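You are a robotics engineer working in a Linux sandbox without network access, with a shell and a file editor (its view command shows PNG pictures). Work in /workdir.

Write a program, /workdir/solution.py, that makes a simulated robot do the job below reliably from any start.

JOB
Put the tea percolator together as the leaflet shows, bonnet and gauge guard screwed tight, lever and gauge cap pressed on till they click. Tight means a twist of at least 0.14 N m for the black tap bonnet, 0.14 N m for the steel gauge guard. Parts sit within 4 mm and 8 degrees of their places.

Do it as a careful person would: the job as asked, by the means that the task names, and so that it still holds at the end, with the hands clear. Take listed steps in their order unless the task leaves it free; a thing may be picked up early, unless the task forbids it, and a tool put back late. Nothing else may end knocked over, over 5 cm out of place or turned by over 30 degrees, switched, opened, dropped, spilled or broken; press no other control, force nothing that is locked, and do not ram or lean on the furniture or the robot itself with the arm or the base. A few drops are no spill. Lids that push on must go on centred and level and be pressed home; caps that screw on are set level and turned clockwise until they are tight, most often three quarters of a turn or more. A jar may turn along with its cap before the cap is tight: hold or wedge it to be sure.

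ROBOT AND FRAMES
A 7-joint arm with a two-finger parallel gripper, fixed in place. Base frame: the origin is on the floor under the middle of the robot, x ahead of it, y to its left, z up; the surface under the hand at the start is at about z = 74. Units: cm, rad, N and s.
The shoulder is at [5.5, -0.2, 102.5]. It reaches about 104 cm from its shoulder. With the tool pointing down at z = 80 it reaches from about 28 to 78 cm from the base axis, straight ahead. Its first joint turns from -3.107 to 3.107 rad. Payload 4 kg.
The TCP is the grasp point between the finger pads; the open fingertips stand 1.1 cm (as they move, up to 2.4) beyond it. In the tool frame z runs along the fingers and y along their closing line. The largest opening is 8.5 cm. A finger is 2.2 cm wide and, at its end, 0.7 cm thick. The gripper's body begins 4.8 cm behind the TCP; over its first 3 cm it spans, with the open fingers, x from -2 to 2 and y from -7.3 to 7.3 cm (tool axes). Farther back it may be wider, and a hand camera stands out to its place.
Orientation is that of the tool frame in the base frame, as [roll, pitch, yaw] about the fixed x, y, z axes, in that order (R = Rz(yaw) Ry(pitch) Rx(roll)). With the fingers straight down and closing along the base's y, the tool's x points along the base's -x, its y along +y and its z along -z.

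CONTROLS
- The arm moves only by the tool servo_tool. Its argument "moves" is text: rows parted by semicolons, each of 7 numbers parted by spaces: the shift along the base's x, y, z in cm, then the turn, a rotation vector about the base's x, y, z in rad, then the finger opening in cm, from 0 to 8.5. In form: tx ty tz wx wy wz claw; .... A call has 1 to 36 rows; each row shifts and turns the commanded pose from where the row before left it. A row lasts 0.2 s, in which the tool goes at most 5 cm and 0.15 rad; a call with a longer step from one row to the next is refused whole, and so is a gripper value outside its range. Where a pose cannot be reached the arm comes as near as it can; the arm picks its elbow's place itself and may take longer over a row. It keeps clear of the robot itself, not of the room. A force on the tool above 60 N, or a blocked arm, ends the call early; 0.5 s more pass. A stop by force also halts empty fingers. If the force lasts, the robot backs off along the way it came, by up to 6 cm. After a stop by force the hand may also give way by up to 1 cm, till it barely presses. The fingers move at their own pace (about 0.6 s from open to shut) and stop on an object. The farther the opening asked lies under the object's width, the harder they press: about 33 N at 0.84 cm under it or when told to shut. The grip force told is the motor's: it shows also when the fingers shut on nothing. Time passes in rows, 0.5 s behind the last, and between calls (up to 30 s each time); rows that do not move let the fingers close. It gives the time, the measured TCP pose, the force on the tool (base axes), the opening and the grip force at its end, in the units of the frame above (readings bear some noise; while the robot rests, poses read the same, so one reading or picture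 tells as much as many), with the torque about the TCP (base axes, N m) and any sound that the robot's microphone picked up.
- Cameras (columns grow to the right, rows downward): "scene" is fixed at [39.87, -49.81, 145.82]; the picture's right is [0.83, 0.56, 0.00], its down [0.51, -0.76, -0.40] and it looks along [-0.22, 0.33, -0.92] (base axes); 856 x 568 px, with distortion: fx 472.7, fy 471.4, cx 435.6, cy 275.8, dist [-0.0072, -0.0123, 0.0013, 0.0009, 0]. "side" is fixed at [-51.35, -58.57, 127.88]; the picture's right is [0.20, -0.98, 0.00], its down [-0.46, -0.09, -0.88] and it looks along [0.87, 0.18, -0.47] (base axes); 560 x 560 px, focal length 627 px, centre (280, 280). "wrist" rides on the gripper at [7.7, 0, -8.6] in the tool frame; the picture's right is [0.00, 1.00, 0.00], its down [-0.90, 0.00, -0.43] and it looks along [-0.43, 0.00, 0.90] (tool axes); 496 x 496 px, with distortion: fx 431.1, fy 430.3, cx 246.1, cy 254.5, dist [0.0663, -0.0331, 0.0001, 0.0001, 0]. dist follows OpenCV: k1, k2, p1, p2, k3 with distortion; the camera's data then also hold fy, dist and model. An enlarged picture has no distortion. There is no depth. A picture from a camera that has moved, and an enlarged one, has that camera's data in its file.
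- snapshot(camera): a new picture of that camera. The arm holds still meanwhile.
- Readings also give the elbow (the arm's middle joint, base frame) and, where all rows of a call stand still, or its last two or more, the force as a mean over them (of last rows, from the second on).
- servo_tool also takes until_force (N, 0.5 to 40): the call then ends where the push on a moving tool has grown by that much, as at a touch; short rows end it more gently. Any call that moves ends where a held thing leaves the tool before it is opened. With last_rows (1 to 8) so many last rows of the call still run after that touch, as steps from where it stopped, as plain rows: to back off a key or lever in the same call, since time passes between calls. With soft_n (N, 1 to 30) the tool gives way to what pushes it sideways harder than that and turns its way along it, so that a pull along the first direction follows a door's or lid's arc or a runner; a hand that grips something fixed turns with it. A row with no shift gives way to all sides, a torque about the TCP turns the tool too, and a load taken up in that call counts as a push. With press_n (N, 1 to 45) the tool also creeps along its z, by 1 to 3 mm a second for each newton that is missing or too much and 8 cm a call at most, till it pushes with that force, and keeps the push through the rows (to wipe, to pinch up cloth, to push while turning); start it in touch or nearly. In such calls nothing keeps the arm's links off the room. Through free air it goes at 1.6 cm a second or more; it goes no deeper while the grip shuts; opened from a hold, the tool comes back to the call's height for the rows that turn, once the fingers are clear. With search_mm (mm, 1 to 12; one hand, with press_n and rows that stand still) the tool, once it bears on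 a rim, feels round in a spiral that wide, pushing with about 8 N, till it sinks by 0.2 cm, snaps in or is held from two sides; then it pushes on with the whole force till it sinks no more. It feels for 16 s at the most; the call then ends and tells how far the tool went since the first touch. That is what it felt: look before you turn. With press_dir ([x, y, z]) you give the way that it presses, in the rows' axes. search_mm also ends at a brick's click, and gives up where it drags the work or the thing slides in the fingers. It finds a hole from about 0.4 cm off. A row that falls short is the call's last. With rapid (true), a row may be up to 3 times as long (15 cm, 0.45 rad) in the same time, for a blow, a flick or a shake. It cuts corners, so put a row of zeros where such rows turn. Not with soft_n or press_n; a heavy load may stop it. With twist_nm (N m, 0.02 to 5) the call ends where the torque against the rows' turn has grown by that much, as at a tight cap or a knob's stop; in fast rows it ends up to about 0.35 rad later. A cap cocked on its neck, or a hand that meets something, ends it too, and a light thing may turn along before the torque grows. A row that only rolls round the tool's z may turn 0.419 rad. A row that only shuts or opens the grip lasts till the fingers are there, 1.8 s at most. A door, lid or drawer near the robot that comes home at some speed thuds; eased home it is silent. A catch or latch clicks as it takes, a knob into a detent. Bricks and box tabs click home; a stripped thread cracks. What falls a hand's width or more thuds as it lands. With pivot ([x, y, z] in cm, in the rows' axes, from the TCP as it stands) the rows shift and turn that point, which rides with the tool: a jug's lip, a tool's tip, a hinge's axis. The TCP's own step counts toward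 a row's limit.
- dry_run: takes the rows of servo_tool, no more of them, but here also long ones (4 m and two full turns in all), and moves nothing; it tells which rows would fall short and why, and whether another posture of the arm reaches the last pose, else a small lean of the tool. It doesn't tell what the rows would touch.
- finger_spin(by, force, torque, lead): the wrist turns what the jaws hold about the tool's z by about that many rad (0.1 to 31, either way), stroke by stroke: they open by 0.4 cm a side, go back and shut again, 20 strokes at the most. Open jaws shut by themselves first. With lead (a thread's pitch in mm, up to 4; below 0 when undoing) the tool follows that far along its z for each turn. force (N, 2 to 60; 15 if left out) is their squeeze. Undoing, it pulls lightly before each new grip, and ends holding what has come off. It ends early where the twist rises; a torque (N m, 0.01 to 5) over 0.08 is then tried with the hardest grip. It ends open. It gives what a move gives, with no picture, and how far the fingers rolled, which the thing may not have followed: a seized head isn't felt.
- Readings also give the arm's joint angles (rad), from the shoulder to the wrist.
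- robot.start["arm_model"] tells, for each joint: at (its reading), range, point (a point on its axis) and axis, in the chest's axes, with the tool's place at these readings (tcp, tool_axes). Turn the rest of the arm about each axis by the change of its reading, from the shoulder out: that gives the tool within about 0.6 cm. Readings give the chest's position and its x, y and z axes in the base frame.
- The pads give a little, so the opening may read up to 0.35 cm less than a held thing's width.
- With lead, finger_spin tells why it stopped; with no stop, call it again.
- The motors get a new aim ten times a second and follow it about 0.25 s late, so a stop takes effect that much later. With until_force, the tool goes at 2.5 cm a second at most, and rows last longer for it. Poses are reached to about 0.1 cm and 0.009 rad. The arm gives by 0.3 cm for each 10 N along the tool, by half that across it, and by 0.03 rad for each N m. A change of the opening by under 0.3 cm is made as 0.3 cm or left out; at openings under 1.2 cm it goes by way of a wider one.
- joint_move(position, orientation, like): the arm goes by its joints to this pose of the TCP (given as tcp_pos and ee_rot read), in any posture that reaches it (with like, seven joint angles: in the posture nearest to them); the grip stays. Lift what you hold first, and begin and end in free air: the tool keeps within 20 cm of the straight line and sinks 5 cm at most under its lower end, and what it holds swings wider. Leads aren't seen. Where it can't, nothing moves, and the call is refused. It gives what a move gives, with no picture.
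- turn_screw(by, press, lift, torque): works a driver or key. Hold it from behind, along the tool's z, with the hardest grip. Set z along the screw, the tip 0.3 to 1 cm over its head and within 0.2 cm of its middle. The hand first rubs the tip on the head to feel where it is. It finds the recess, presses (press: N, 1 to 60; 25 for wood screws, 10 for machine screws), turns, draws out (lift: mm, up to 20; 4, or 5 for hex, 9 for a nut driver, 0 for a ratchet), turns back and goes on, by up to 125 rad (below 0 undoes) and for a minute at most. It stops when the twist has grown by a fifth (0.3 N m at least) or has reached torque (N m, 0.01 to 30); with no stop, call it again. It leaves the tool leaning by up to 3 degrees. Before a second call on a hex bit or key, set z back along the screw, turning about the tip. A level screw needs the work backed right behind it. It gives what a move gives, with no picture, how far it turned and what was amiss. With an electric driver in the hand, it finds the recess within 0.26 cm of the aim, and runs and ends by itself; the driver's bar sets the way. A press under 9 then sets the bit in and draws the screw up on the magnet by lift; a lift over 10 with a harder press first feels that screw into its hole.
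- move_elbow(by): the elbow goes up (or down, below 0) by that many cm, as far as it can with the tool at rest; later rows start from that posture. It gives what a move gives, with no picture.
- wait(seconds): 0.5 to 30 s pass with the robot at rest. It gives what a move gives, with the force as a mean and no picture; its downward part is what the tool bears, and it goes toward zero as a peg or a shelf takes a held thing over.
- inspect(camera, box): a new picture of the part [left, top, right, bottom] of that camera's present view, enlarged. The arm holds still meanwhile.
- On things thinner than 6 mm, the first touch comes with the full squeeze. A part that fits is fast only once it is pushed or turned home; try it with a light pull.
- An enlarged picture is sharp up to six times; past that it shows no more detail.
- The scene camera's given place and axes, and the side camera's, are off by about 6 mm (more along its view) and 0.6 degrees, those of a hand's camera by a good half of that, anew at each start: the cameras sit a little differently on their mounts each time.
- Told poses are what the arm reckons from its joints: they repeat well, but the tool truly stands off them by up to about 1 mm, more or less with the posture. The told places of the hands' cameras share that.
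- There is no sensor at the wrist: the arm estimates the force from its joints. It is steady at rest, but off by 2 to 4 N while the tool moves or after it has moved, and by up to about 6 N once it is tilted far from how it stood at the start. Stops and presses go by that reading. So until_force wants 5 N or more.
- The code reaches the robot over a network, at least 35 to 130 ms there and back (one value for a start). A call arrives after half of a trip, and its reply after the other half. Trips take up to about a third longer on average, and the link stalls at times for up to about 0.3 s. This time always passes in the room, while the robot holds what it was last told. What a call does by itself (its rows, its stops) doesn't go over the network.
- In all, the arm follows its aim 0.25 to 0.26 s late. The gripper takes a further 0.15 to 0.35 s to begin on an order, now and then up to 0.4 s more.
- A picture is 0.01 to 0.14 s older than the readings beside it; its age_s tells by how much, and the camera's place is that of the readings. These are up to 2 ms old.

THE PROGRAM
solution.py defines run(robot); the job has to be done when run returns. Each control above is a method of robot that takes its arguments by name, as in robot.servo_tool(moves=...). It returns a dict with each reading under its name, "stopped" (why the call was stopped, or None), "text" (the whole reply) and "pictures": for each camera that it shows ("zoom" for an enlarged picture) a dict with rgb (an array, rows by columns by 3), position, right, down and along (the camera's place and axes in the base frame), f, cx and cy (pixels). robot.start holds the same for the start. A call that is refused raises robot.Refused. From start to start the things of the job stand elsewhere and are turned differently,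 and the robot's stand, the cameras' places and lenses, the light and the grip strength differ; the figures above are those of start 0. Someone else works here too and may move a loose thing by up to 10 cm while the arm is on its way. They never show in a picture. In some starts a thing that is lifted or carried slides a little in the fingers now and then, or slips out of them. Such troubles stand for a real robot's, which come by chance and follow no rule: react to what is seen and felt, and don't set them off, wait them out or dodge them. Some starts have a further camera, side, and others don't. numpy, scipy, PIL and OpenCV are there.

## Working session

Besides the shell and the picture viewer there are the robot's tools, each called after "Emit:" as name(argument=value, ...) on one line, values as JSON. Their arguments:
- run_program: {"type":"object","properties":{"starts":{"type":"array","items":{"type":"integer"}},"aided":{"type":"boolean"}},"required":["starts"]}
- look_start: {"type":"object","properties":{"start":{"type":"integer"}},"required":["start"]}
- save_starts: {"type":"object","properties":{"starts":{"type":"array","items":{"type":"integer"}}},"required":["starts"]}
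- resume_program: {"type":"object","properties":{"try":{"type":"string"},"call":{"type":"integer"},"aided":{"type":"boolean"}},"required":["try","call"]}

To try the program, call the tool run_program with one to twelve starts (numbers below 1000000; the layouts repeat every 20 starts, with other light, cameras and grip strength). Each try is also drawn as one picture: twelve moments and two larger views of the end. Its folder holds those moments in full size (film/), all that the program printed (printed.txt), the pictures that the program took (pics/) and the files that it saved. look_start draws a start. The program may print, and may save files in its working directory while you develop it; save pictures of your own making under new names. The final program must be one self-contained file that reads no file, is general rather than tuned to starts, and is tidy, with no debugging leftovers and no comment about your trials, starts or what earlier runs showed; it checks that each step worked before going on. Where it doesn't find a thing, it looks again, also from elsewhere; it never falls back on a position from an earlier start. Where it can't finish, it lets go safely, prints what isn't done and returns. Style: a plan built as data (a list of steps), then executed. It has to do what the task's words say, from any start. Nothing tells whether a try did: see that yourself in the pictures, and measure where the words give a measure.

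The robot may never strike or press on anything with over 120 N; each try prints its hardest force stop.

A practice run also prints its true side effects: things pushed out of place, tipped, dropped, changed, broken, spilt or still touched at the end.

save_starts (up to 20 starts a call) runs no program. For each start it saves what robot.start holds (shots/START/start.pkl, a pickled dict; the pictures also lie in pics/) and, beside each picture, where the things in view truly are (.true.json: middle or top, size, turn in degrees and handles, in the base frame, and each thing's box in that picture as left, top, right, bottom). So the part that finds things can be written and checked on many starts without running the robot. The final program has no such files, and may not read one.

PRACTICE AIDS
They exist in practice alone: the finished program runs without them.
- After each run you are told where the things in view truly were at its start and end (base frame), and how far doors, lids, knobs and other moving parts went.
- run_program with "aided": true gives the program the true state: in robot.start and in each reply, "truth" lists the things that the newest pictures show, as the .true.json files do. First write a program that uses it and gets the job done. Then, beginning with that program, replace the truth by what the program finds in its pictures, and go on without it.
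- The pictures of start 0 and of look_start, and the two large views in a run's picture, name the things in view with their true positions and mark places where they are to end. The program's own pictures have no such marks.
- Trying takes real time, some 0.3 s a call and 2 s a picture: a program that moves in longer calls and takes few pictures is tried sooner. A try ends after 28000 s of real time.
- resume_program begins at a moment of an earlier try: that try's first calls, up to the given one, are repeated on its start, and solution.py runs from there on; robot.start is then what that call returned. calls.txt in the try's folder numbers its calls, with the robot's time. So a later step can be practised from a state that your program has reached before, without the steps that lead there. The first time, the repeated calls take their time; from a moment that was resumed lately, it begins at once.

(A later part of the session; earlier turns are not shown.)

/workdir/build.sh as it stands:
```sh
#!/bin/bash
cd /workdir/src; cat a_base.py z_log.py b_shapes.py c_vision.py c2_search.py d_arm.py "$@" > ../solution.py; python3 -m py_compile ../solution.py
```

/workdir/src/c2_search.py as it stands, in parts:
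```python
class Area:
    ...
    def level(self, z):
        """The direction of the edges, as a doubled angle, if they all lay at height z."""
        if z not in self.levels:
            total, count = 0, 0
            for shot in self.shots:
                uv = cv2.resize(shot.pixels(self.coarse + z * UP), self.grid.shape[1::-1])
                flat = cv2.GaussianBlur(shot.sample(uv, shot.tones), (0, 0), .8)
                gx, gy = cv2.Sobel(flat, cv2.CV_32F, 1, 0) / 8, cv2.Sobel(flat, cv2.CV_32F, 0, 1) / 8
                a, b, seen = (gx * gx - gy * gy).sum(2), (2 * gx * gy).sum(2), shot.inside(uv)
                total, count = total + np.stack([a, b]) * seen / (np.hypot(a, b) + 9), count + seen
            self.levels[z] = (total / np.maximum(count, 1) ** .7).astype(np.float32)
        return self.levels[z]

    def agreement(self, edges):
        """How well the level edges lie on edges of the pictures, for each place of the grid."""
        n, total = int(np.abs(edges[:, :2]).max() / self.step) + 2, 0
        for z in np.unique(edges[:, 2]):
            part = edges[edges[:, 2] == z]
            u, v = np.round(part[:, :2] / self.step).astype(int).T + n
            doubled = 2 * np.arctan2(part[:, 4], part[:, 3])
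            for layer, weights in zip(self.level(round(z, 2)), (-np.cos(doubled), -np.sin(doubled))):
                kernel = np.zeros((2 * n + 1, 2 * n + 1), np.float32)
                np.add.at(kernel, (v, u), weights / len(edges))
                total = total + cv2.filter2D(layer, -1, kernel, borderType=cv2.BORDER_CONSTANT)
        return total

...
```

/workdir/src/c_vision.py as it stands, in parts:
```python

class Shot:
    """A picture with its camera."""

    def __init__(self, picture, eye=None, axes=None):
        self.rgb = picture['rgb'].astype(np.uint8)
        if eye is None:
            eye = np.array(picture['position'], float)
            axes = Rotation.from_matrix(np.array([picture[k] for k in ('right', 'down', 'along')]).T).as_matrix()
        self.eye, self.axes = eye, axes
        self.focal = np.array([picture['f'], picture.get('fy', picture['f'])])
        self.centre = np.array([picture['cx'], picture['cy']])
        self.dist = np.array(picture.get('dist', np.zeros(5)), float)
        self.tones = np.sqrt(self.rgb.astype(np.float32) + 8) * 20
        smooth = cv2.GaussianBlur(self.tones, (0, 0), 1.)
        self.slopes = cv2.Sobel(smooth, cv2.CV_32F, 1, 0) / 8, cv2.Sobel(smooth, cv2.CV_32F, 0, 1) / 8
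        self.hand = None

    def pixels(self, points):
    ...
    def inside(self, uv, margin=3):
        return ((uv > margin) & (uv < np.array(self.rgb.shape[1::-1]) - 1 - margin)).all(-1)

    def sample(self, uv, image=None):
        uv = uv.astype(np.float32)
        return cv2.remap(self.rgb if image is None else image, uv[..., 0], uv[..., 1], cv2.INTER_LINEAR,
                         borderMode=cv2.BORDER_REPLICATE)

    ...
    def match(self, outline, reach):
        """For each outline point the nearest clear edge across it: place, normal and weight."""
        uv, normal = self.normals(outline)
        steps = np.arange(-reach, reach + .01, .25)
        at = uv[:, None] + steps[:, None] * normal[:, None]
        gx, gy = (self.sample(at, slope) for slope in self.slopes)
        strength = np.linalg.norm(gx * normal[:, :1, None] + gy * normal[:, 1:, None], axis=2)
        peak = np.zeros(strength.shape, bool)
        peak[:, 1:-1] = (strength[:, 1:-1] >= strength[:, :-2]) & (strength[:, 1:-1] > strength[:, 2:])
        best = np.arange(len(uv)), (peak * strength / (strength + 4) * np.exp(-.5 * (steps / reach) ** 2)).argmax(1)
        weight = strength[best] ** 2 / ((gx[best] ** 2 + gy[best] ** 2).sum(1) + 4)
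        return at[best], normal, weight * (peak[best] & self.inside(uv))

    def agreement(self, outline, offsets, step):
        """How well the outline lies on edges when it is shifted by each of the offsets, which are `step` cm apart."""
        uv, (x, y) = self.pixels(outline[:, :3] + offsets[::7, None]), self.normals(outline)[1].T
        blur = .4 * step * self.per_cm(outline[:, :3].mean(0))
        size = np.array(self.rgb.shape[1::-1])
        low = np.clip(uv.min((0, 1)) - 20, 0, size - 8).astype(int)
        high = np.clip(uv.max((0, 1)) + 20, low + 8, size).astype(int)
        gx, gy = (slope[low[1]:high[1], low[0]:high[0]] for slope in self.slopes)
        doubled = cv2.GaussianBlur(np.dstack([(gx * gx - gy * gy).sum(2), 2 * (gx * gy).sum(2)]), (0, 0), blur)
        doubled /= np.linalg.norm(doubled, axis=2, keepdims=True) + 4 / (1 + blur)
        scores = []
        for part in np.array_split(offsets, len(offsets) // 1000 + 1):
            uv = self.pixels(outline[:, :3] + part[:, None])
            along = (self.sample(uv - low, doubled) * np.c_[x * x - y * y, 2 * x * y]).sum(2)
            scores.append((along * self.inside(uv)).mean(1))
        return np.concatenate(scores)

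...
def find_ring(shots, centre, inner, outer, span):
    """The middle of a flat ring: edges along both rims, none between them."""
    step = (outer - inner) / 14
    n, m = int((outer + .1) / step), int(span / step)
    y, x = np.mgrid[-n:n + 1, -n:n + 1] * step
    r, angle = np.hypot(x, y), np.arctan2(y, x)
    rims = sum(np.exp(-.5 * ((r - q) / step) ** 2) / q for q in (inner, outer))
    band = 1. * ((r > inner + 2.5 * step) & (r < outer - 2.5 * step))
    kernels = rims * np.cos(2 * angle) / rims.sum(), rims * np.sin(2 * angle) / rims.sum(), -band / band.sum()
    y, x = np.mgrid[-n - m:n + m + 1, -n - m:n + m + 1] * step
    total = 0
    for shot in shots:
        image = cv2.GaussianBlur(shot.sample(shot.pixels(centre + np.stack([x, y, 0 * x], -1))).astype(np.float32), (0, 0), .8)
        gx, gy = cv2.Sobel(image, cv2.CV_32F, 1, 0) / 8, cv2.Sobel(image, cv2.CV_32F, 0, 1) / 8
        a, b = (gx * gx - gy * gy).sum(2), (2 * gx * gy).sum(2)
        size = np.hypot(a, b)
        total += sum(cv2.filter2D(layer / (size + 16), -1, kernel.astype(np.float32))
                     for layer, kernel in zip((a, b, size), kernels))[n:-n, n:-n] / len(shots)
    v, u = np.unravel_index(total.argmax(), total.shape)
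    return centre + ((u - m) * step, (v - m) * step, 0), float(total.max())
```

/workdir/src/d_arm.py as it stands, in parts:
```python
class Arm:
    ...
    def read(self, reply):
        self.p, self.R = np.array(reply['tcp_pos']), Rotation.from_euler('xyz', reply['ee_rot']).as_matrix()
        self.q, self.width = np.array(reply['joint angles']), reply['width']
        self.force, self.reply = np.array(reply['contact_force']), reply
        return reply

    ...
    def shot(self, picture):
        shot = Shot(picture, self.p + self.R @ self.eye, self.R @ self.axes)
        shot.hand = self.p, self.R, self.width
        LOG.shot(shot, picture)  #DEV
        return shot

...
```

```bash
cd /workdir/src; sed -n 270,520p f_job.py
```

```text
        self.travel(arm.within_reach(np.r_[p[:2], self.cruise()], R), R, opening)
        self.check_neighbours()
        if self.missing():
            raise Trouble('something has been moved')
        self.travel(np.r_[p[:2], thing.p[2] + thing.shape.height + 7], R)
        thing, share, shots = self.examine(name, thing, .7)
        if share < .27:
            del self.loose[name]
            raise Trouble('it is not where it was')
        if arm.move(thing.p + thing.R @ grip[0], thing.R @ grip[1], step=1, rest=1, until_force=10)['stopped']:
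            self.bumps += [arm.p + arm.R @ (0, side * (opening / 2 + .5), fingertip(opening)) for side in (1, -1)]
            del self.loose[name]
            raise Trouble('the fingers meet something')
        _, share, _ = self.examine(name, thing, .3, (), .1)
        del self.loose[name]
        if share < .17:
            raise Trouble('it is not between the fingers')
        arm.move(opening=step.width - step.squeeze, rest=4)
        self.held, self.origin = Thing(thing.shape, (thing.p - arm.p) @ arm.R * (1, 0, 1), arm.R.T @ thing.R), thing
        LOG.held = name  #DEV
        self.check_grip(step)
        arm.move(arm.aim_p + 3 * UP, step=1.5)
        return goal

    def check_grip(self, step):
        arm = self.arm
        if not -.55 < arm.width - step.width < .3 or arm.reply['gripper_force'] < 3:
            self.held = None
            raise Trouble('it is not in the fingers')
        held = self.held_thing()
        shot = arm.zoom(held.skin(), 1.5)
        name = step.part

        def pose(x, _=None):
            return held.p + arm.R @ x[:3], turn(arm.R[:, 1] * x[3]) @ held.R

        x, share = fit([shot], lambda x, _: seen_edges(Thing(held.shape, *pose(x)), shot), pose, np.zeros(4), (.2, .03, .2, .02), (14, 8, 4, 2))
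        t = LOG.true(name)  #DEV
        LOG.say('in hand', name, x, share, 'true offset', t and (t['centre'] - held.middle) @ arm.R, t and t['tilt'], 'w', arm.width, arm.reply['gripper_force'])  #DEV
        LOG.held_at(shot, name, held)  #DEV
        LOG.draw([shot], [placed(seen_edges(Thing(held.shape, *pose(x)), shot), *pose(x))], 'held')  #DEV
        if t and t['n'] == LOG.n and (np.linalg.norm(t['centre'] - held.middle) > .35 or t['tilt'] > 2):  #DEV
            print('SLID', name, np.round((t['centre'] - held.middle) @ arm.R, 2), t['tilt'], '#', LOG.n); LOG.say('SLID', name, t)  #DEV

    # Fitting a part

    def pose_for(self, p, R):
        """The tool's pose that puts the held part's foot at p, turned by R."""
        R = R @ self.held.R.T
        return p - R @ self.held.p, R

    def held_thing(self):
        return Thing(self.held.shape, self.arm.p + self.arm.R @ self.held.p, self.arm.R @ self.held.R)

    def foot(self):
        return self.held_thing().p

    def carry(self, step, goal, entry):
        """Brings the held part to just over its place."""
        arm, p = self.arm, entry + (step.mouth + .4) * UP
        if step.part == 'drip pan':
            aside = np.r_[(self.pose_for(p, goal.R)[0] - p)[:2], 0]
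            aside *= 9 / np.linalg.norm(aside)
            self.travel(*self.pose_for(p + aside + 6 * UP, goal.R))
        else:
            self.travel(*self.pose_for(p + 3 * UP, goal.R))
        self.check_grip(step)
        if self.body_moved():
            raise Trouble('the body has been moved')
        if step.part == 'drip pan':
            arm.move(*self.pose_for(p + aside, goal.R), step=2)
        if arm.move(*self.pose_for(p, goal.R), step=1., rest=1, until_force=8)['stopped']:
            LOG.say('EARLY', self.foot() - entry)  #DEV

    def press(self, force, rows=8):
        """Pushes down, then takes the push back."""
        arm = self.arm
        arm.move(rest=rows, press_n=force, press_dir=DOWN)
        self.relax()

    def relax(self):
        """Takes back the push that the arm still exerts."""
        self.arm.aim_p = self.arm.p - .03 * max(self.arm.force[2] - 1.5, 0) * UP
        self.arm.move(self.arm.p)

    def lower(self, step, goal, entry, end):
        """Lowers the part into its place. Where it stands on the edge it is lifted and tried a little aside."""
        arm, stop = self.arm, step.seat + THREAD * (step.finish == 'screw')
        depth = stop - (.1 if step.squeeze < .9 and not step.guide else .5)
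        for x, y in (0, 0), (.2, 0), (-.2, 0), (0, .2), (0, -.2), (.4, 0), (-.4, 0):
            aside = tool(heading(arm.R[:, 0])) @ (x, y, 0)
            start = entry + aside + (step.mouth + .4) * UP
            if x or y:
                arm.move(arm.aim_p + (start - self.foot()) * UP, step=1)
            arm.settle(*self.pose_for(start, goal.R))
            arm.move(arm.aim_p + end + aside + depth * UP - start, step=.3, until_force=6)
            LOG.say('touch', step.part, self.foot() - end, stop)  #DEV
            if self.foot()[2] - TABLE > stop + .2:
                self.press(11)
                LOG.say('NUDGED', step.part, self.foot() - end, stop)  #DEV
            if self.foot()[2] - TABLE < stop + .38:
                return
        raise Trouble('it does not go in')

    def click(self, step):
        for force in step.push, 1.4 * step.push:
            self.press(force)
            LOG.say('pressed', step.part, self.foot() - TABLE * UP, self.arm.heard)  #DEV
            if any('snap' in sound or 'click' in sound for sound in self.arm.heard):
                return
        raise Trouble('it does not click')

    def roll(self, angle, swing, drop=0., **options):
        """Turns the hand clockwise about the vertical while it sinks by `drop`; tells how far it got."""
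        arm, before, n = self.arm, heading(self.arm.R[:, 0]), int(np.ceil(abs(angle) / swing))
        reply = arm.send([[0, 0, -drop / n, 0, 0, -angle / n, arm.opening]] * n, **options)
        return angle / 2 + wrap(before - heading(arm.R[:, 0]) - angle / 2), bool(reply['stopped'])

    def regrip(self, step, tips, azimuth):
        """Lets go of a part on its thread and grips it again, upright, with the fingertips at `tips`."""
        arm, p = self.arm, tips + fingertip(step.width) * UP
        arm.move(opening=step.width + .9, rest=3)
        if arm.R[2, 2] > -.998:
            arm.move(p + .3 * UP, tool(heading(arm.R[:, 0])))
        angle = arm.winding(p, arm.R) - wrap(azimuth - arm.outward(p))
        if abs(angle) > .02:
            self.roll(angle, .41)
        arm.move(p, tool(azimuth), step=2)
        arm.settle(p, tool(azimuth))
        arm.move(opening=0, rest=3)

    def screw(self, step, end):
        arm, full, turned, twists = self.arm, TURNS * 2 * np.pi, 0., []

        def tips(angle):
            return end + (step.seat + step.grip + THREAD * max(1 - angle / full, 0)) * UP

        left = arm.winding(arm.p, arm.R) + STROKE / 2 if arm.R[2, 2] < -.998 else 0
        while True:
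            if left < .3:
                self.regrip(step, tips(turned), arm.outward(end) + STROKE / 2)
                left = STROKE
            free = turned < full - 1.2
            angle = min(left, full - .9 - turned) if free else .3
            got, stopped = self.roll(angle, .3 if free else .05, (tips(turned) - tips(turned + angle))[2], twist_nm=.35)
            turned, left = turned + got, left - got
            twists.append(.3 if stopped else arm.reply['moment'][2])
            LOG.say('stroke', got, stopped, turned / 2 / np.pi, arm.p[2] - tips(full)[2] - fingertip(step.width), arm.reply['moment'][2], arm.reply['gripper_force'])  #DEV
            if turned > full + 1 or (turned > full - .5 and min(twists[-3:]) >= .3) or len(twists) > 40:
                break
        if turned < full - .5:
            raise Trouble('it jams on its thread')
        if step.part == 'guard':
            facing = heading(-self.body.R[:, 0]) + .45
            self.regrip(step, tips(full), facing)
            for _ in range(6):
                self.regrip(step, end + (step.seat + 2.2) * UP, facing)
                arm.move(rest=8, press_n=26)
                twists = []
                for _ in range(4):
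                    got, stopped = self.roll(.2, .05, twist_nm=.4, press_n=26)
                    twists.append(.3 if stopped else arm.reply['moment'][2])
                    LOG.say('hard', got, stopped, arm.reply['moment'], arm.force, arm.p - end, arm.width)  #DEV
                self.relax()
                if min(twists[-3:]) >= .3:
                    break
        if min(twists[-3:]) < .3:
            raise Trouble('it does not get tight')

    def release(self, step, goal):
        arm = self.arm
        arm.move(opening=step.width + 1., rest=3)
        self.held = None
        self.fitted[step.part] = goal
        if step.part == 'drip pan':
            arm.move(arm.aim_p + 1.5 * UP)
            arm.move(arm.aim_p + np.r_[(arm.p - goal.p)[:2] * 1.8, 2])
        else:
            arm.move(np.r_[arm.aim_p[:2], goal.p[2] + goal.shape.height + 6])
            if step.part in ('seal', 'guard') and abs(arm.R[:, 0] @ self.body.R[:, 1]) < .9:
                self.look_at(goal.p + goal.shape.height * UP, np.sign(arm.R[:, 0] @ self.body.R[:, 1]))
        found, share, _ = self.examine(step.part, goal, .5)
        LOG.held = None  #DEV
        if share < .25:
            del self.fitted[step.part]
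            raise Trouble('it is not seen in its place')
        self.fitted[step.part] = found

    def put_back(self, step):
        arm = self.arm
        arm.move(arm.aim_p + max(TABLE + step.mouth + 1 - self.foot()[2], 0) * UP, step=1)
        p, R = self.pose_for(self.origin.p, self.origin.R)
        self.travel(p + 3 * UP, R)
        arm.move(p - 1 * UP, step=.5, until_force=6)

    def let_go(self, step):
        if self.held:
            self.put_back(step)
        self.held = None
        LOG.held = None  #DEV
        self.arm.move(opening=max(self.arm.opening, min(step.width + 1.6, 8.5)), rest=3)
        self.arm.move(self.arm.p + 4 * UP)

    def perform(self, step):
        entry, end = self.measure(step)
        goal = self.take(step, end)
        self.carry(step, goal, entry)
        self.arm.heard.clear()
        self.lower(step, goal, entry, end)
        if step.finish == 'screw':
            self.screw(step, end)
        elif step.finish == 'click':
            self.click(step)
        elif step.push:
            self.press(step.push)
        self.release(step, goal)

    def run(self):
        self.arm.calibrate()
        self.find_body()
        self.measure(PLAN[0])
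        self.survey()
        for step in PLAN:
            for attempt in range(3):
                LOG.say('STEP', step.part, attempt, 'real', time.time() - LOG.t0)  #DEV
                last = self.loose[step.part].p
                try:
                    self.perform(step)
                    break
                except Trouble as why:
                    print(step.part, why, '#', LOG.n); LOG.say('TROUBLE', why)
                    self.let_go(step)
                    self.find_body()
                    self.survey(last)
            else:
                raise Trouble(step.part)
        self.travel(self.arm.p + 8 * UP, self.arm.R)


def run(robot):
    robot = LOG.wrap(robot)  #DEV
    job = Job(robot)
    try:
        job.run()
    except Trouble as why:
        print('Not done:', why)
    LOG.final(job)  #DEV
```

View /workdir/start0/pics/000_scene.png

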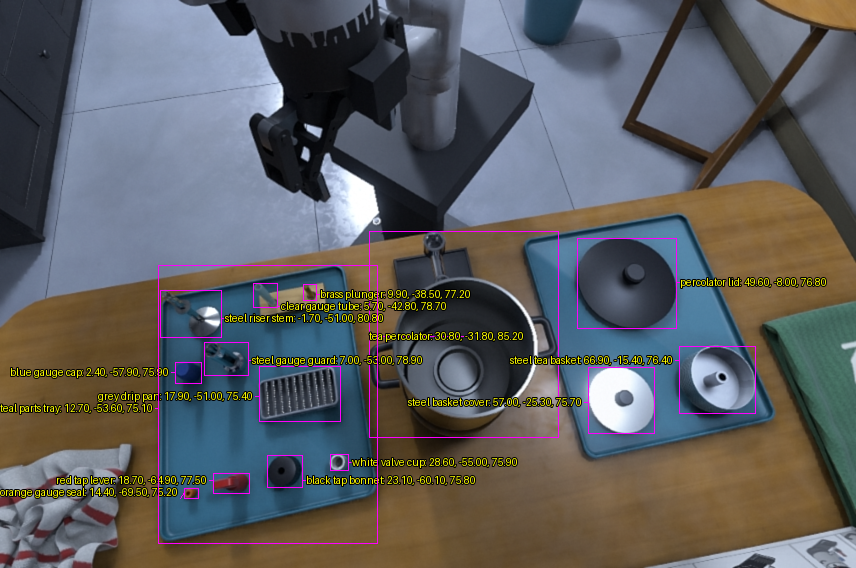

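```bash
cd /workdir; cat dev/load.py dev/v2.py; free -m; nproc; ls runs/025_start10 | head -30; tail -3 runs/025_start10/printed.txt; du -sh runs; df -h . | tail -1
```

```text
import os, json, glob, sys
for f in ('a_base','z_log','b_shapes','c_vision','c2_search','d_arm'):
    exec(open(f'/workdir/src/{f}.py').read())
LOG.quiet=True
def show(ims, cols=4, name='m'):
    h = max(i.shape[0] for i in ims); w = max(i.shape[1] for i in ims); cols=min(cols,len(ims))
    M = np.zeros((h * ((len(ims) + cols - 1) // cols), w * cols, 3), np.uint8)
    for k, i in enumerate(ims): M[k // cols * h:k // cols * h + i.shape[0], k % cols * w:k % cols * w + i.shape[1]] = i
    cv2.imwrite(f'/workdir/pics/{name}.png', M[..., ::-1])
def draw(shot, E, scale=1, gamma=.7, rad=7):
    im = (255 * (np.clip(shot.rgb,0,255) / 255) ** gamma).astype(np.uint8); im = cv2.resize(im, None, fx=scale, fy=scale, interpolation=cv2.INTER_CUBIC)
    if len(E):
      for u in (shot.pixels(E[:, :3]) + .5) * scale - .5:
        if np.abs(u).max() < 5000: cv2.circle(im, tuple(np.round(u * 8).astype(int)), rad, (0, 255, 0), -1, cv2.LINE_AA, 3)
    return im
def truth(k):
    T={}
    for f in glob.glob(f'/workdir/shots/{k%20}/pics/*.true.json'):
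        for t in json.load(open(f))['things']: T[t['name'].split()[-1]]=t
    return T
def true_body(k):
    t=truth(k)['percolator']; R=turn(np.radians(t['yaw']+270)*UP); return Thing(BODY,np.r_[t['centre'][:2],74]-R[:,0]*6.75,R)
def panos(run):
    S=pickle.load(open(f'/workdir/runs/{run}/shots.pkl','rb')); out=[]
    for s in S:
        if 'position' in s: continue
        sh=Shot(dict(s,rgb=cv2.imread(f"/workdir/runs/{run}/pano{s['n']:03d}.jpg")[...,::-1]),s['eye'],s['axes']); sh.hand=s['hand']; sh.truth={k.split()[-1]:v for k,v in s['truth'].items()}; sh.n=s['n']; out.append(sh)
    return out
def zooms(run):
    S=pickle.load(open(f'/workdir/runs/{run}/shots.pkl','rb')); out={}
    for s in S:
        f=glob.glob(f"/workdir/runs/{run}/z{s['n']:03d}.jpg")+glob.glob(f"/workdir/runs/{run}/pics/{s['n']:03d}_*.png")
        if 'position' in s and f: out[s['n']]=(s,f[0])
    return out
def get(Z,n):
    s,f=Z[n]; sh=Shot(dict(s,rgb=cv2.imread(f)[...,::-1]),s['eye'],s['axes']); sh.hand=s['hand']; sh.truth={k.split()[-1]:v for k,v in s['truth'].items()}; sh.n=n; return sh
exec(open('/workdir/dev/load.py').read())
runs=sys.argv[1:]
for run in runs:
    P=panos(run); t0=time.time(); T=P[3].truth
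    areas=[Area(shots,np.mean([s.eye for s in shots],0),25,.08) for shots in (P[:2],P[2:4])]
    others=[true_body(int(run.split('start')[1]))]; out=run+' '
    for name,shape in sorted(SHAPES.items(),key=lambda kv:-kv[1].radius-kv[1].height/4):
        F=[]
        for a in areas: a.find(shape,74.4,others); F+=LOG.found[1:]
        t=T[name.split()[-1]]
        good=[s for s,th in F if np.linalg.norm(th.p[:2]-t[0][:2])<.5]; bad=[s for s,th in F if np.linalg.norm(th.p[:2]-t[0][:2])>=.5]
        s,th=max(F,key=lambda f:f[0]); others.append(th)
        if name=="drip pan": out+=str(((th.p-t[0])@th.R)[:2].round(2))
        out+=f"{name[-4:]} {max(good,default=0):.2f}/{max(bad,default=0):.2f}{'' if np.linalg.norm(th.p[:2]-t[0][:2])<.25 else '!!'} "
    print(out,round(time.time()-t0))
import resource; print('MB',resource.getrusage(resource.RUSAGE_SELF).ru_maxrss//1024)
               total        used        free      shared  buff/cache   available
Mem:            3984         352        3408          13         449        3632
Swap:              0           0           0
2
calls.txt
film
film.png
log.txt
o006_calib.jpg
o009_body.jpg
pano014.jpg
pano019.jpg
pano024.jpg
pano029.jpg
pics
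printed.txt
shots.pkl
solution.py
z002.jpg
z003.jpg
z005.jpg
z006.jpg
z009.jpg
z011.jpg
z012.jpg
z013.jpg
z014.jpg
z016.jpg
z017.jpg
z018.jpg
z019.jpg
z021.jpg
z022.jpg
z023.jpg
1.3G	runs
/dev/vda        252G  2.8G   79G   4% /
```

```bash
cd /workdir/src; python3 - <<'E'
import re
s=open('c_vision.py').read()
s=s.replace('''        self.tones = np.sqrt(self.rgb.astype(np.float32) + 8) * 20
        smooth = cv2.GaussianBlur(self.tones, (0, 0), 1.)
        self.slopes = cv2.Sobel(smooth, cv2.CV_32F, 1, 0) / 8, cv2.Sobel(smooth, cv2.CV_32F, 0, 1) / 8
        self.hand = None
''','''        self.slopes = [np.round(slope * FINE).astype(np.int16) for slope in slopes(tones(self.rgb), 1.)]
        self.hand = None
''')
s=s.replace('''
class Shot:
''','''
FINE = 64       # steps per unit in which a picture's slopes are kept


def tones(rgb):
    return np.sqrt(rgb.astype(np.float32) + 8) * 20


def slopes(image, blur):
    smooth = cv2.GaussianBlur(image, (0, 0), blur)
    return cv2.Sobel(smooth, cv2.CV_32F, 1, 0) / 8, cv2.Sobel(smooth, cv2.CV_32F, 0, 1) / 8


def doubled(gx, gy):
    """The slopes of all colours as one vector at twice their angle, so that their sign does not matter."""
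    return np.dstack([(gx * gx - gy * gy).sum(2), 2 * (gx * gy).sum(2)])


class Shot:
''',1)
s=s.replace("gx, gy = (self.sample(at, slope) for slope in self.slopes)","gx, gy = (self.sample(at, slope) / FINE for slope in self.slopes)")
s=s.replace('''        gx, gy = (slope[low[1]:high[1], low[0]:high[0]] for slope in self.slopes)
        doubled = cv2.GaussianBlur(np.dstack([(gx * gx - gy * gy).sum(2), 2 * (gx * gy).sum(2)]), (0, 0), blur)
        doubled /= np.linalg.norm(doubled, axis=2, keepdims=True) + 4 / (1 + blur)
''','''        gx, gy = (slope[low[1]:high[1], low[0]:high[0]] / np.float32(FINE) for slope in self.slopes)
        edges = cv2.GaussianBlur(doubled(gx, gy), (0, 0), blur)
        edges /= np.linalg.norm(edges, axis=2, keepdims=True) + 4 / (1 + blur)
''')
s=s.replace("self.sample(uv - low, doubled)","self.sample(uv - low, edges)")
s=s.replace('''        image = cv2.GaussianBlur(shot.sample(shot.pixels(centre + np.stack([x, y, 0 * x], -1))).astype(np.float32), (0, 0), .8)
        gx, gy = cv2.Sobel(image, cv2.CV_32F, 1, 0) / 8, cv2.Sobel(image, cv2.CV_32F, 0, 1) / 8
        a, b = (gx * gx - gy * gy).sum(2), (2 * gx * gy).sum(2)
''','''        image = shot.sample(shot.pixels(centre + np.stack([x, y, 0 * x], -1))).astype(np.float32)
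        a, b = cv2.split(doubled(*slopes(image, .8)))
''')
open('c_vision.py','w').write(s)
s=open('c2_search.py').read()
s=s.replace('''                flat = cv2.GaussianBlur(shot.sample(uv, shot.tones), (0, 0), .8)
                gx, gy = cv2.Sobel(flat, cv2.CV_32F, 1, 0) / 8, cv2.Sobel(flat, cv2.CV_32F, 0, 1) / 8
                a, b, seen = (gx * gx - gy * gy).sum(2), (2 * gx * gy).sum(2), shot.inside(uv)
''','''                (a, b), seen = cv2.split(doubled(*slopes(tones(shot.sample(uv)), .8))), shot.inside(uv)
''')
s=s.replace("doubled = 2 * np.arctan2(part[:, 4], part[:, 3])","angle = 2 * np.arctan2(part[:, 4], part[:, 3])").replace("(-np.cos(doubled), -np.sin(doubled))","(-np.cos(angle), -np.sin(angle))")
open('c2_search.py','w').write(s)
E
cd ..; python3 dev/m1.py | tail -3; python3 dev/v2.py 025_start16 025_start14; ./build.sh f_job.py
```

```text
plunger 219 190 17.5
valve cup 219 184 18.1
seal 219 187 19.0
025_start16 lid 0.82/0.36 [-0.04 -0.04] pan 0.95/0.67 stem 0.80/0.34 sket 0.69/0.39 over 0.86/0.48 uard 0.74/0.38 ever 0.67/0.20 tube 0.71/0.48 nnet 0.88/0.37 cap 0.73/0.29 nger 0.68/0.32  cup 0.87/0.43 seal 0.79/0.61  20
025_start14 lid 0.89/0.35 [ 0.12 -0.01] pan 0.92/0.55 stem 0.67/0.29 sket 0.76/0.30 over 0.81/0.38 uard 0.68/0.29 ever 0.73/0.27 tube 0.65/0.41 nnet 0.80/0.26 cap 0.68/0.28 nger 0.60/0.26  cup 0.81/0.29 seal 0.72/0.49  20
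MB 358
```

Emit:
run_program(starts=[30,31,32,33,34,35,37,38], aided=true)

```text
start 30: the program ran to its end; ended at 966 s after 597 calls; force stops 0; side effects: none; picture: runs/026_start30/film.png
truly, at the start (base frame, cm): tea percolator middle [37.8, -25.1, 85.2], turned -135.0 degrees; white valve cup middle [35.9, -48.4, 75.9], turned -134.0 degrees; brass plunger middle [17.2, -31.8, 77.2], turned -134.0 degrees; orange gauge seal middle [21.7, -62.9, 75.2], turned -134.0 degrees; clear gauge tube middle [13.0, -36.2, 78.7], turned -134.0 degrees; steel riser stem middle [5.6, -44.3, 80.8], turned -134.0 degrees; steel tea basket middle [69.7, -6.9, 76.4], turned 48.0 degrees; steel basket cover middle [62.1, -19.8, 75.7], turned 91.0 degrees; percolator lid middle [55.4, -2.0, 76.8], turned -132.0 degrees; grey drip pan middle [25.2, -44.4, 75.4], turned -134.0 degrees; black tap bonnet middle [30.4, -53.5, 75.8], turned -134.0 degrees; red tap lever middle [26.0, -58.3, 77.5], turned -134.0 degrees; steel gauge guard middle [14.3, -46.4, 78.9], turned -134.0 degrees; blue gauge cap middle [9.7, -51.2, 75.9], turned -134.0 degrees; teal parts tray middle [20.0, -47.0, 75.1], turned -134.0 degrees
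truly, at the end (base frame, cm): tea percolator middle [37.8, -25.0, 85.2], turned -135.0 degrees; white valve cup middle [30.2, -17.2, 85.7], turned -119.0 degrees; brass plunger middle [30.2, -17.2, 87.8], turned -104.0 degrees; orange gauge seal middle [34.4, -21.5, 86.0], turned -103.0 degrees; clear gauge tube middle [34.4, -21.6, 91.1], turned -104.0 degrees; steel riser stem middle [42.6, -29.8, 88.4], turned -90.0 degrees; steel tea basket middle [42.6, -29.8, 91.5], turned 36.0 degrees; steel basket cover middle [42.7, -29.9, 94.2], turned 88.0 degrees; percolator lid middle [42.7, -29.8, 98.1], turned -159.0 degrees; grey drip pan middle [30.2, -17.2, 75.8], turned -136.0 degrees; black tap bonnet middle [30.1, -17.2, 86.6], turned -60.0 degrees; red tap lever middle [30.1, -17.2, 91.1], turned -136.0 degrees; steel gauge guard middle [34.4, -21.5, 89.3], turned -103.0 degrees; blue gauge cap middle [34.4, -21.5, 94.5], turned -119.0 degrees
SLID stem [-0.05  0.06  0.41] 1 # 414
stem it does not go in # 451
real 673 calls 597

start 31: the program ran to its end; ended at 809 s after 493 calls; force stops 0; side effects: none; picture: runs/026_start31/film.png
truly, at the start (base frame, cm): tea percolator middle [34.3, -28.6, 85.2], turned -135.0 degrees; white valve cup middle [32.2, -52.0, 75.9], turned -135.0 degrees; brass plunger middle [13.8, -35.0, 77.2], turned -135.0 degrees; orange gauge seal middle [17.6, -66.1, 75.2], turned -135.0 degrees; clear gauge tube middle [9.6, -39.2, 78.7], turned -135.0 degrees; steel riser stem middle [2.0, -47.2, 80.8], turned -135.0 degrees; steel tea basket middle [68.7, -10.0, 76.4], turned 12.0 degrees; steel basket cover middle [61.6, -21.3, 75.7], turned 132.0 degrees; percolator lid middle [50.9, -5.6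, 76.8], turned -135.0 degrees; grey drip pan middle [21.6, -47.7, 75.4], turned -135.0 degrees; black tap bonnet middle [26.5, -56.9, 75.8], turned -135.0 degrees; red tap lever middle [22.1, -61.7, 77.5], turned -135.0 degrees; steel gauge guard middle [10.6, -49.5, 78.9], turned -135.0 degrees; blue gauge cap middle [5.9, -54.2, 75.9], turned -135.0 degrees; teal parts tray middle [16.3, -50.2, 75.1], turned -135.0 degrees
truly, at the end (base frame, cm): tea percolator middle [34.3, -28.6, 85.2], turned -135.0 degrees; white valve cup middle [26.5, -20.8, 85.7], turned -120.0 degrees; brass plunger middle [26.6, -20.8, 87.8], turned -105.0 degrees; orange gauge seal middle [30.8, -25.2, 86.0], turned -105.0 degrees; clear gauge tube middle [30.7, -25.1, 91.1], turned -106.0 degrees; steel riser stem middle [39.0, -33.3, 88.4], turned -90.0 degrees; steel tea basket middle [39.0, -33.3, 91.5], turned -20.0 degrees; steel basket cover middle [39.0, -33.4, 94.2], turned 117.0 degrees; percolator lid middle [39.1, -33.4, 98.1], turned -165.0 degrees; grey drip pan middle [26.6, -20.8, 75.8], turned -135.0 degrees; black tap bonnet middle [26.5, -20.8, 86.6], turned -120.0 degrees; red tap lever middle [26.5, -20.8, 91.1], turned -135.0 degrees; steel gauge guard middle [30.8, -25.1, 89.3], turned -105.0 degrees; blue gauge cap middle [30.8, -25.1, 94.5], turned -105.0 degrees
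real 617 calls 493

start 32: the program ran to its end; ended at 831 s after 507 calls; force stops 0; side effects: none; picture: runs/026_start32/film.png
truly, at the start (base frame, cm): tea percolator middle [40.4, -0.7, 85.2], turned -92.0 degrees; white valve cup middle [54.5, -19.0, 75.9], turned -90.0 degrees; brass plunger middle [29.5, -20.0, 77.2], turned -90.0 degrees; orange gauge seal middle [54.2, -39.3, 75.2], turned -90.0 degrees; clear gauge tube middle [29.5, -26.0, 78.7], turned -90.0 degrees; steel riser stem middle [29.8, -37.0, 80.8], turned -90.0 degrees; steel tea basket middle [52.5, 37.5, 76.4], turned -84.0 degrees; steel basket cover middle [54.1, 23.6, 75.7], turned -84.0 degrees; percolator lid middle [35.9, 28.6, 76.8], turned -84.0 degrees; grey drip pan middle [44.0, -23.5, 75.4], turned -90.0 degrees; black tap bonnet middle [54.0, -26.5, 75.8], turned -90.0 degrees; red tap lever middle [54.2, -33.0, 77.5], turned -90.0 degrees; steel gauge guard middle [37.5, -32.5, 78.9], turned -90.0 degrees; blue gauge cap middle [37.5, -39.2, 75.9], turned -90.0 degrees; teal parts tray middle [42.0, -29.0, 75.1], turned -90.0 degrees; striped towel middle [58.4, -58.1, 75.5], its own corners [[71.4, -54.6, 74.1], [46.3, -47.9, 74.1], [46.6, -68.6, 74.1], [71.8, -67.3, 74.4]], 34% lying open
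truly, at the end (base frame, cm): tea percolator middle [40.3, -0.7, 85.2], turned -92.0 degrees; brass plunger middle [29.4, -0.3, 87.8], turned -62.0 degrees; orange gauge seal middle [35.5, -0.5, 86.0], turned -60.0 degrees; clear gauge tube middle [35.4, -0.5, 91.1], turned -45.0 degrees; steel riser stem middle [47.2, -0.9, 88.4], turned -30.0 degrees; steel tea basket middle [47.1, -0.9, 91.5], turned -113.0 degrees; steel basket cover middle [47.2, -1.0, 94.2], turned -115.0 degrees; percolator lid middle [47.1, -0.9, 98.1], turned -129.0 degrees; grey drip pan middle [29.4, -0.2, 75.8], turned -92.0 degrees; black tap bonnet middle [29.4, -0.3, 86.6], turned -15.0 degrees; red tap lever middle [29.4, -0.3, 91.1], turned -92.0 degrees; steel gauge guard middle [35.5, -0.5, 89.3], turned -44.0 degrees; blue gauge cap middle [35.5, -0.5, 94.5], turned -60.0 degrees
cover it is not where it was # 435
real 645 calls 507

start 33: the program ran to its end; ended at 961 s after 595 calls; force stops 0; side effects: none; picture: runs/026_start33/film.png
truly, at the start (base frame, cm): tea percolator middle [36.0, -37.0, 85.2], turned -132.0 degrees; white valve cup middle [32.2, -59.0, 75.9], turned -135.0 degrees; brass plunger middle [13.8, -42.1, 77.2], turned -135.0 degrees; orange gauge seal middle [17.6, -73.2, 75.2], turned -135.0 degrees; clear gauge tube middle [9.6, -46.3, 78.7], turned -135.0 degrees; steel riser stem middle [2.0, -54.3, 80.8], turned -135.0 degrees; steel tea basket middle [68.7, -17.0, 76.4], turned 38.0 degrees; steel basket cover middle [57.7, -30.5, 75.7], turned -150.0 degrees; percolator lid middle [50.9, -12.7, 76.8], turned -135.0 degrees; grey drip pan middle [21.6, -54.8, 75.4], turned -135.0 degrees; black tap bonnet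 middle [26.5, -64.0, 75.8], turned -135.0 degrees; red tap lever middle [22.1, -68.7, 77.5], turned -135.0 degrees; steel gauge guard middle [10.6, -56.6, 78.9], turned -135.0 degrees; blue gauge cap middle [5.9, -61.3, 75.9], turned -135.0 degrees; teal parts tray middle [16.3, -57.3, 75.1], turned -135.0 degrees
truly, at the end (base frame, cm): tea percolator middle [36.0, -37.0, 85.2], turned -132.0 degrees; white valve cup middle [27.8, -29.8, 85.7], turned -133.0 degrees; brass plunger middle [27.8, -29.8, 87.8], turned -117.0 degrees; orange gauge seal middle [32.4, -33.8, 86.0], turned -120.0 degrees; clear gauge tube middle [32.4, -33.7, 91.1], turned -120.0 degrees; steel riser stem middle [41.1, -41.7, 88.4], turned -105.0 degrees; steel tea basket middle [41.0, -41.7, 91.5], turned 8.0 degrees; steel basket cover middle [41.0, -41.7, 94.2], turned -164.0 degrees; percolator lid middle [41.0, -41.6, 98.1], turned -165.0 degrees; grey drip pan middle [27.7, -29.8, 75.8], turned -132.0 degrees; black tap bonnet middle [27.8, -29.7, 86.6], turned -135.0 degrees; red tap lever middle [27.8, -29.7, 91.1], turned -132.0 degrees; steel gauge guard middle [32.3, -33.8, 89.3], turned -126.0 degrees; blue gauge cap middle [32.3, -33.8, 94.5], turned -60.0 degrees
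SLID drip pan [-0.12  0.12  0.31] 4 # 60
SLID stem [0.   0.03 1.05] 1 # 418
stem it does not go in # 460
real 689 calls 595

start 34: the program ran to its end; ended at 884 s after 527 calls; force stops 0; side effects: none; picture: runs/026_start34/film.png
truly, at the start (base frame, cm): tea percolator middle [42.7, -0.7, 85.2], turned -89.0 degrees; white valve cup middle [54.5, -19.0, 75.9], turned -90.0 degrees; brass plunger middle [29.5, -20.0, 77.2], turned -90.0 degrees; orange gauge seal middle [54.2, -39.3, 75.2], turned -90.0 degrees; clear gauge tube middle [29.5, -26.0, 78.7], turned -90.0 degrees; steel riser stem middle [29.8, -37.0, 80.8], turned -90.0 degrees; steel tea basket middle [52.5, 34.4, 76.4], turned -88.0 degrees; steel basket cover middle [54.3, 19.7, 75.7], turned -149.0 degrees; percolator lid middle [35.2, 26.8, 76.8], turned -88.0 degrees; grey drip pan middle [44.0, -23.5, 75.4], turned -90.0 degrees; black tap bonnet middle [54.0, -26.5, 75.8], turned -90.0 degrees; red tap lever middle [54.2, -33.0, 77.5], turned -90.0 degrees; steel gauge guard middle [37.5, -32.5, 78.9], turned -90.0 degrees; blue gauge cap middle [37.5, -39.2, 75.9], turned -90.0 degrees; teal parts tray middle [42.2, 27.1, 74.7], turned -88.0 degrees
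truly, at the end (base frame, cm): tea percolator middle [42.7, -0.7, 85.2], turned -90.0 degrees; white valve cup middle [31.8, -0.7, 85.7], turned -75.0 degrees; brass plunger middle [31.8, -0.7, 87.8], turned -61.0 degrees; orange gauge seal middle [37.9, -0.7, 86.0], turned -60.0 degrees; clear gauge tube middle [37.9, -0.6, 91.1], turned -45.0 degrees; steel tea basket middle [49.5, -0.6, 91.5], turned -100.0 degrees; steel basket cover middle [49.5, -0.6, 94.2], turned -164.0 degrees; percolator lid middle [49.6, -0.6, 98.1], turned -133.0 degrees; grey drip pan middle [31.8, -0.7, 75.8], turned -90.0 degrees; black tap bonnet middle [31.8, -0.7, 86.6], turned -75.0 degrees; red tap lever middle [31.8, -0.7, 91.1], turned -89.0 degrees; steel gauge guard middle [37.9, -0.7, 89.3], turned -44.0 degrees; blue gauge cap middle [37.9, -0.7, 94.5], turned -38.0 degrees
cap it is not between the fingers # 374
real 660 calls 527

start 35: the program ran to its end; ended at 814 s after 498 calls; force stops 0; side effects: none; picture: runs/026_start35/film.png
truly, at the start (base frame, cm): tea percolator middle [30.7, -32.1, 85.2], turned -135.0 degrees; white valve cup middle [28.2, -56.2, 75.9], turned -137.0 degrees; brass plunger middle [10.3, -38.7, 77.2], turned -137.0 degrees; orange gauge seal middle [13.3, -70.0, 75.2], turned -137.0 degrees; clear gauge tube middle [6.0, -42.9, 78.7], turned -137.0 degrees; steel riser stem middle [-1.8, -50.6, 80.8], turned -137.0 degrees; steel tea basket middle [65.5, -13.2, 76.4], turned 160.0 degrees; steel basket cover middle [55.9, -26.1, 75.7], turned -132.0 degrees; percolator lid middle [47.6, -9.1, 76.8], turned -132.0 degrees; grey drip pan middle [17.7, -51.7, 75.4], turned -137.0 degrees; black tap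 bonnet middle [22.4, -61.0, 75.8], turned -137.0 degrees; red tap lever middle [17.9, -65.6, 77.5], turned -137.0 degrees; steel gauge guard middle [6.7, -53.1, 78.9], turned -137.0 degrees; blue gauge cap middle [1.9, -57.8, 75.9], turned -137.0 degrees; teal parts tray middle [52.8, -13.8, 74.7], turned -132.0 degrees
truly, at the end (base frame, cm): tea percolator middle [30.7, -32.1, 85.2], turned -135.0 degrees; white valve cup middle [22.9, -24.3, 85.7], turned -135.0 degrees; brass plunger middle [22.9, -24.3, 87.8], turned -122.0 degrees; orange gauge seal middle [27.3, -28.7, 86.0], turned -135.0 degrees; clear gauge tube middle [27.3, -28.7, 91.1], turned -107.0 degrees; steel riser stem middle [35.6, -36.9, 88.4], turned -107.0 degrees; steel tea basket middle [35.6, -36.9, 91.5], turned 130.0 degrees; percolator lid middle [35.5, -36.9, 98.1], turned -162.0 degrees; grey drip pan middle [23.1, -24.4, 75.8], turned -135.0 degrees; black tap bonnet middle [22.9, -24.4, 86.6], turned -120.0 degrees; red tap lever middle [22.9, -24.4, 91.1], turned -134.0 degrees; steel gauge guard middle [27.3, -28.7, 89.3], turned -106.0 degrees; blue gauge cap middle [27.3, -28.7, 94.5], turned -121.0 degrees
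real 639 calls 498

start 37: the program ran to its end; ended at 851 s after 506 calls; force stops 0; side effects: none; picture: runs/026_start37/film.png
truly, at the start (base frame, cm): tea percolator middle [39.5, -6.0, 85.2], turned -90.0 degrees; white valve cup middle [54.5, -24.0, 75.9], turned -90.0 degrees; brass plunger middle [29.5, -25.0, 77.2], turned -90.0 degrees; orange gauge seal middle [54.2, -44.3, 75.2], turned -90.0 degrees; clear gauge tube middle [29.5, -31.0, 78.7], turned -90.0 degrees; steel riser stem middle [29.8, -42.0, 80.8], turned -90.0 degrees; steel tea basket middle [50.1, 33.5, 76.4], turned -45.0 degrees; steel basket cover middle [53.9, 18.2, 75.7], turned -84.0 degrees; percolator lid middle [35.7, 23.1, 76.8], turned -84.0 degrees; grey drip pan middle [44.0, -28.5, 75.4], turned -90.0 degrees; black tap bonnet middle [54.0, -31.5, 75.8], turned -90.0 degrees; red tap lever middle [54.2, -38.0, 77.5], turned -90.0 degrees; steel gauge guard middle [37.5, -37.5, 78.9], turned -90.0 degrees; blue gauge cap middle [37.5, -44.2, 75.9], turned -90.0 degrees; teal parts tray middle [42.0, -34.0, 75.1], turned -90.0 degrees
truly, at the end (base frame, cm): tea percolator middle [39.4, -6.0, 85.2], turned -90.0 degrees; white valve cup middle [28.4, -6.0, 85.7], turned -91.0 degrees; brass plunger middle [28.4, -6.0, 87.8], turned -62.0 degrees; orange gauge seal middle [34.6, -6.1, 86.0], turned -60.0 degrees; clear gauge tube middle [34.5, -6.0, 91.1], turned -60.0 degrees; steel riser stem middle [46.2, -6.0, 88.4], turned -49.0 degrees; steel tea basket middle [46.1, -6.0, 91.5], turned -67.0 degrees; steel basket cover middle [46.2, -6.1, 94.2], turned -99.0 degrees; percolator lid middle [46.3, -6.0, 98.1], turned -114.0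 degrees; grey drip pan middle [28.5, -5.9, 75.8], turned -90.0 degrees; black tap bonnet middle [28.4, -6.0, 86.6], turned -43.0 degrees; red tap lever middle [28.4, -6.0, 91.1], turned -90.0 degrees; steel gauge guard middle [34.5, -6.0, 89.3], turned -59.0 degrees; blue gauge cap middle [34.5, -6.0, 94.5], turned -45.0 degrees
real 642 calls 506

start 38: the program ran to its end; ended at 940 s after 566 calls; force stops 0; side effects: none; picture: runs/026_start38/film.png
truly, at the start (base frame, cm): tea percolator middle [39.5, -11.0, 85.2], turned -90.0 degrees; white valve cup middle [54.4, -28.2, 75.9], turned -88.0 degrees; brass plunger middle [29.5, -30.2, 77.2], turned -88.0 degrees; orange gauge seal middle [54.9, -48.5, 75.2], turned -88.0 degrees; clear gauge tube middle [29.7, -36.2, 78.7], turned -88.0 degrees; steel riser stem middle [30.5, -47.2, 80.8], turned -88.0 degrees; steel tea basket middle [53.0, 26.4, 76.4], turned -91.0 degrees; steel basket cover middle [52.8, 12.4, 75.7], turned -91.0 degrees; percolator lid middle [35.4, 19.7, 76.8], turned -91.0 degrees; grey drip pan middle [44.1, -33.1, 75.4], turned -88.0 degrees; black tap bonnet middle [54.2, -35.7, 75.8], turned -88.0 degrees; red tap lever middle [54.7, -42.2, 77.5], turned -88.0 degrees; steel gauge guard middle [38.0, -42.4, 78.9], turned -88.0 degrees; blue gauge cap middle [38.3, -49.1, 75.9], turned -88.0 degrees; teal parts tray middle [42.3, -38.7, 75.1], turned -88.0 degrees
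truly, at the end (base frame, cm): tea percolator middle [39.4, -10.9, 85.2], turned -90.0 degrees; white valve cup middle [28.5, -10.8, 85.7], turned -89.0 degrees; brass plunger middle [28.5, -10.9, 87.8], turned -76.0 degrees; orange gauge seal middle [34.5, -10.9, 86.0], turned -73.0 degrees; clear gauge tube middle [34.4, -10.8, 91.1], turned -73.0 degrees; steel riser stem middle [46.3, -11.0, 88.4], turned -43.0 degrees; steel tea basket middle [46.4, -11.0, 91.5], turned -131.0 degrees; steel basket cover middle [46.4, -11.0, 94.2], turned -126.0 degrees; percolator lid middle [46.2, -11.0, 98.1], turned -136.0 degrees; grey drip pan middle [28.4, -10.8, 75.8], turned -91.0 degrees; black tap bonnet middle [28.4, -10.9, 86.6], turned -87.0 degrees; red tap lever middle [28.4, -10.9, 91.1], turned -90.0 degrees; steel gauge guard middle [34.5, -10.9, 89.3], turned -72.0 degrees; blue gauge cap middle [34.5, -10.9, 94.5], turned -73.0 degrees
SLID cover [ 0.01 -0.02  0.73] 3 # 456
cover it does not go in # 492
real 677 calls 566 basket [-0.25  0.1   0.  ] tilt 0 yaw 0 age 0; cover [-0.25  0.1   0.  ] tilt 0 yaw 0 age 0;
```

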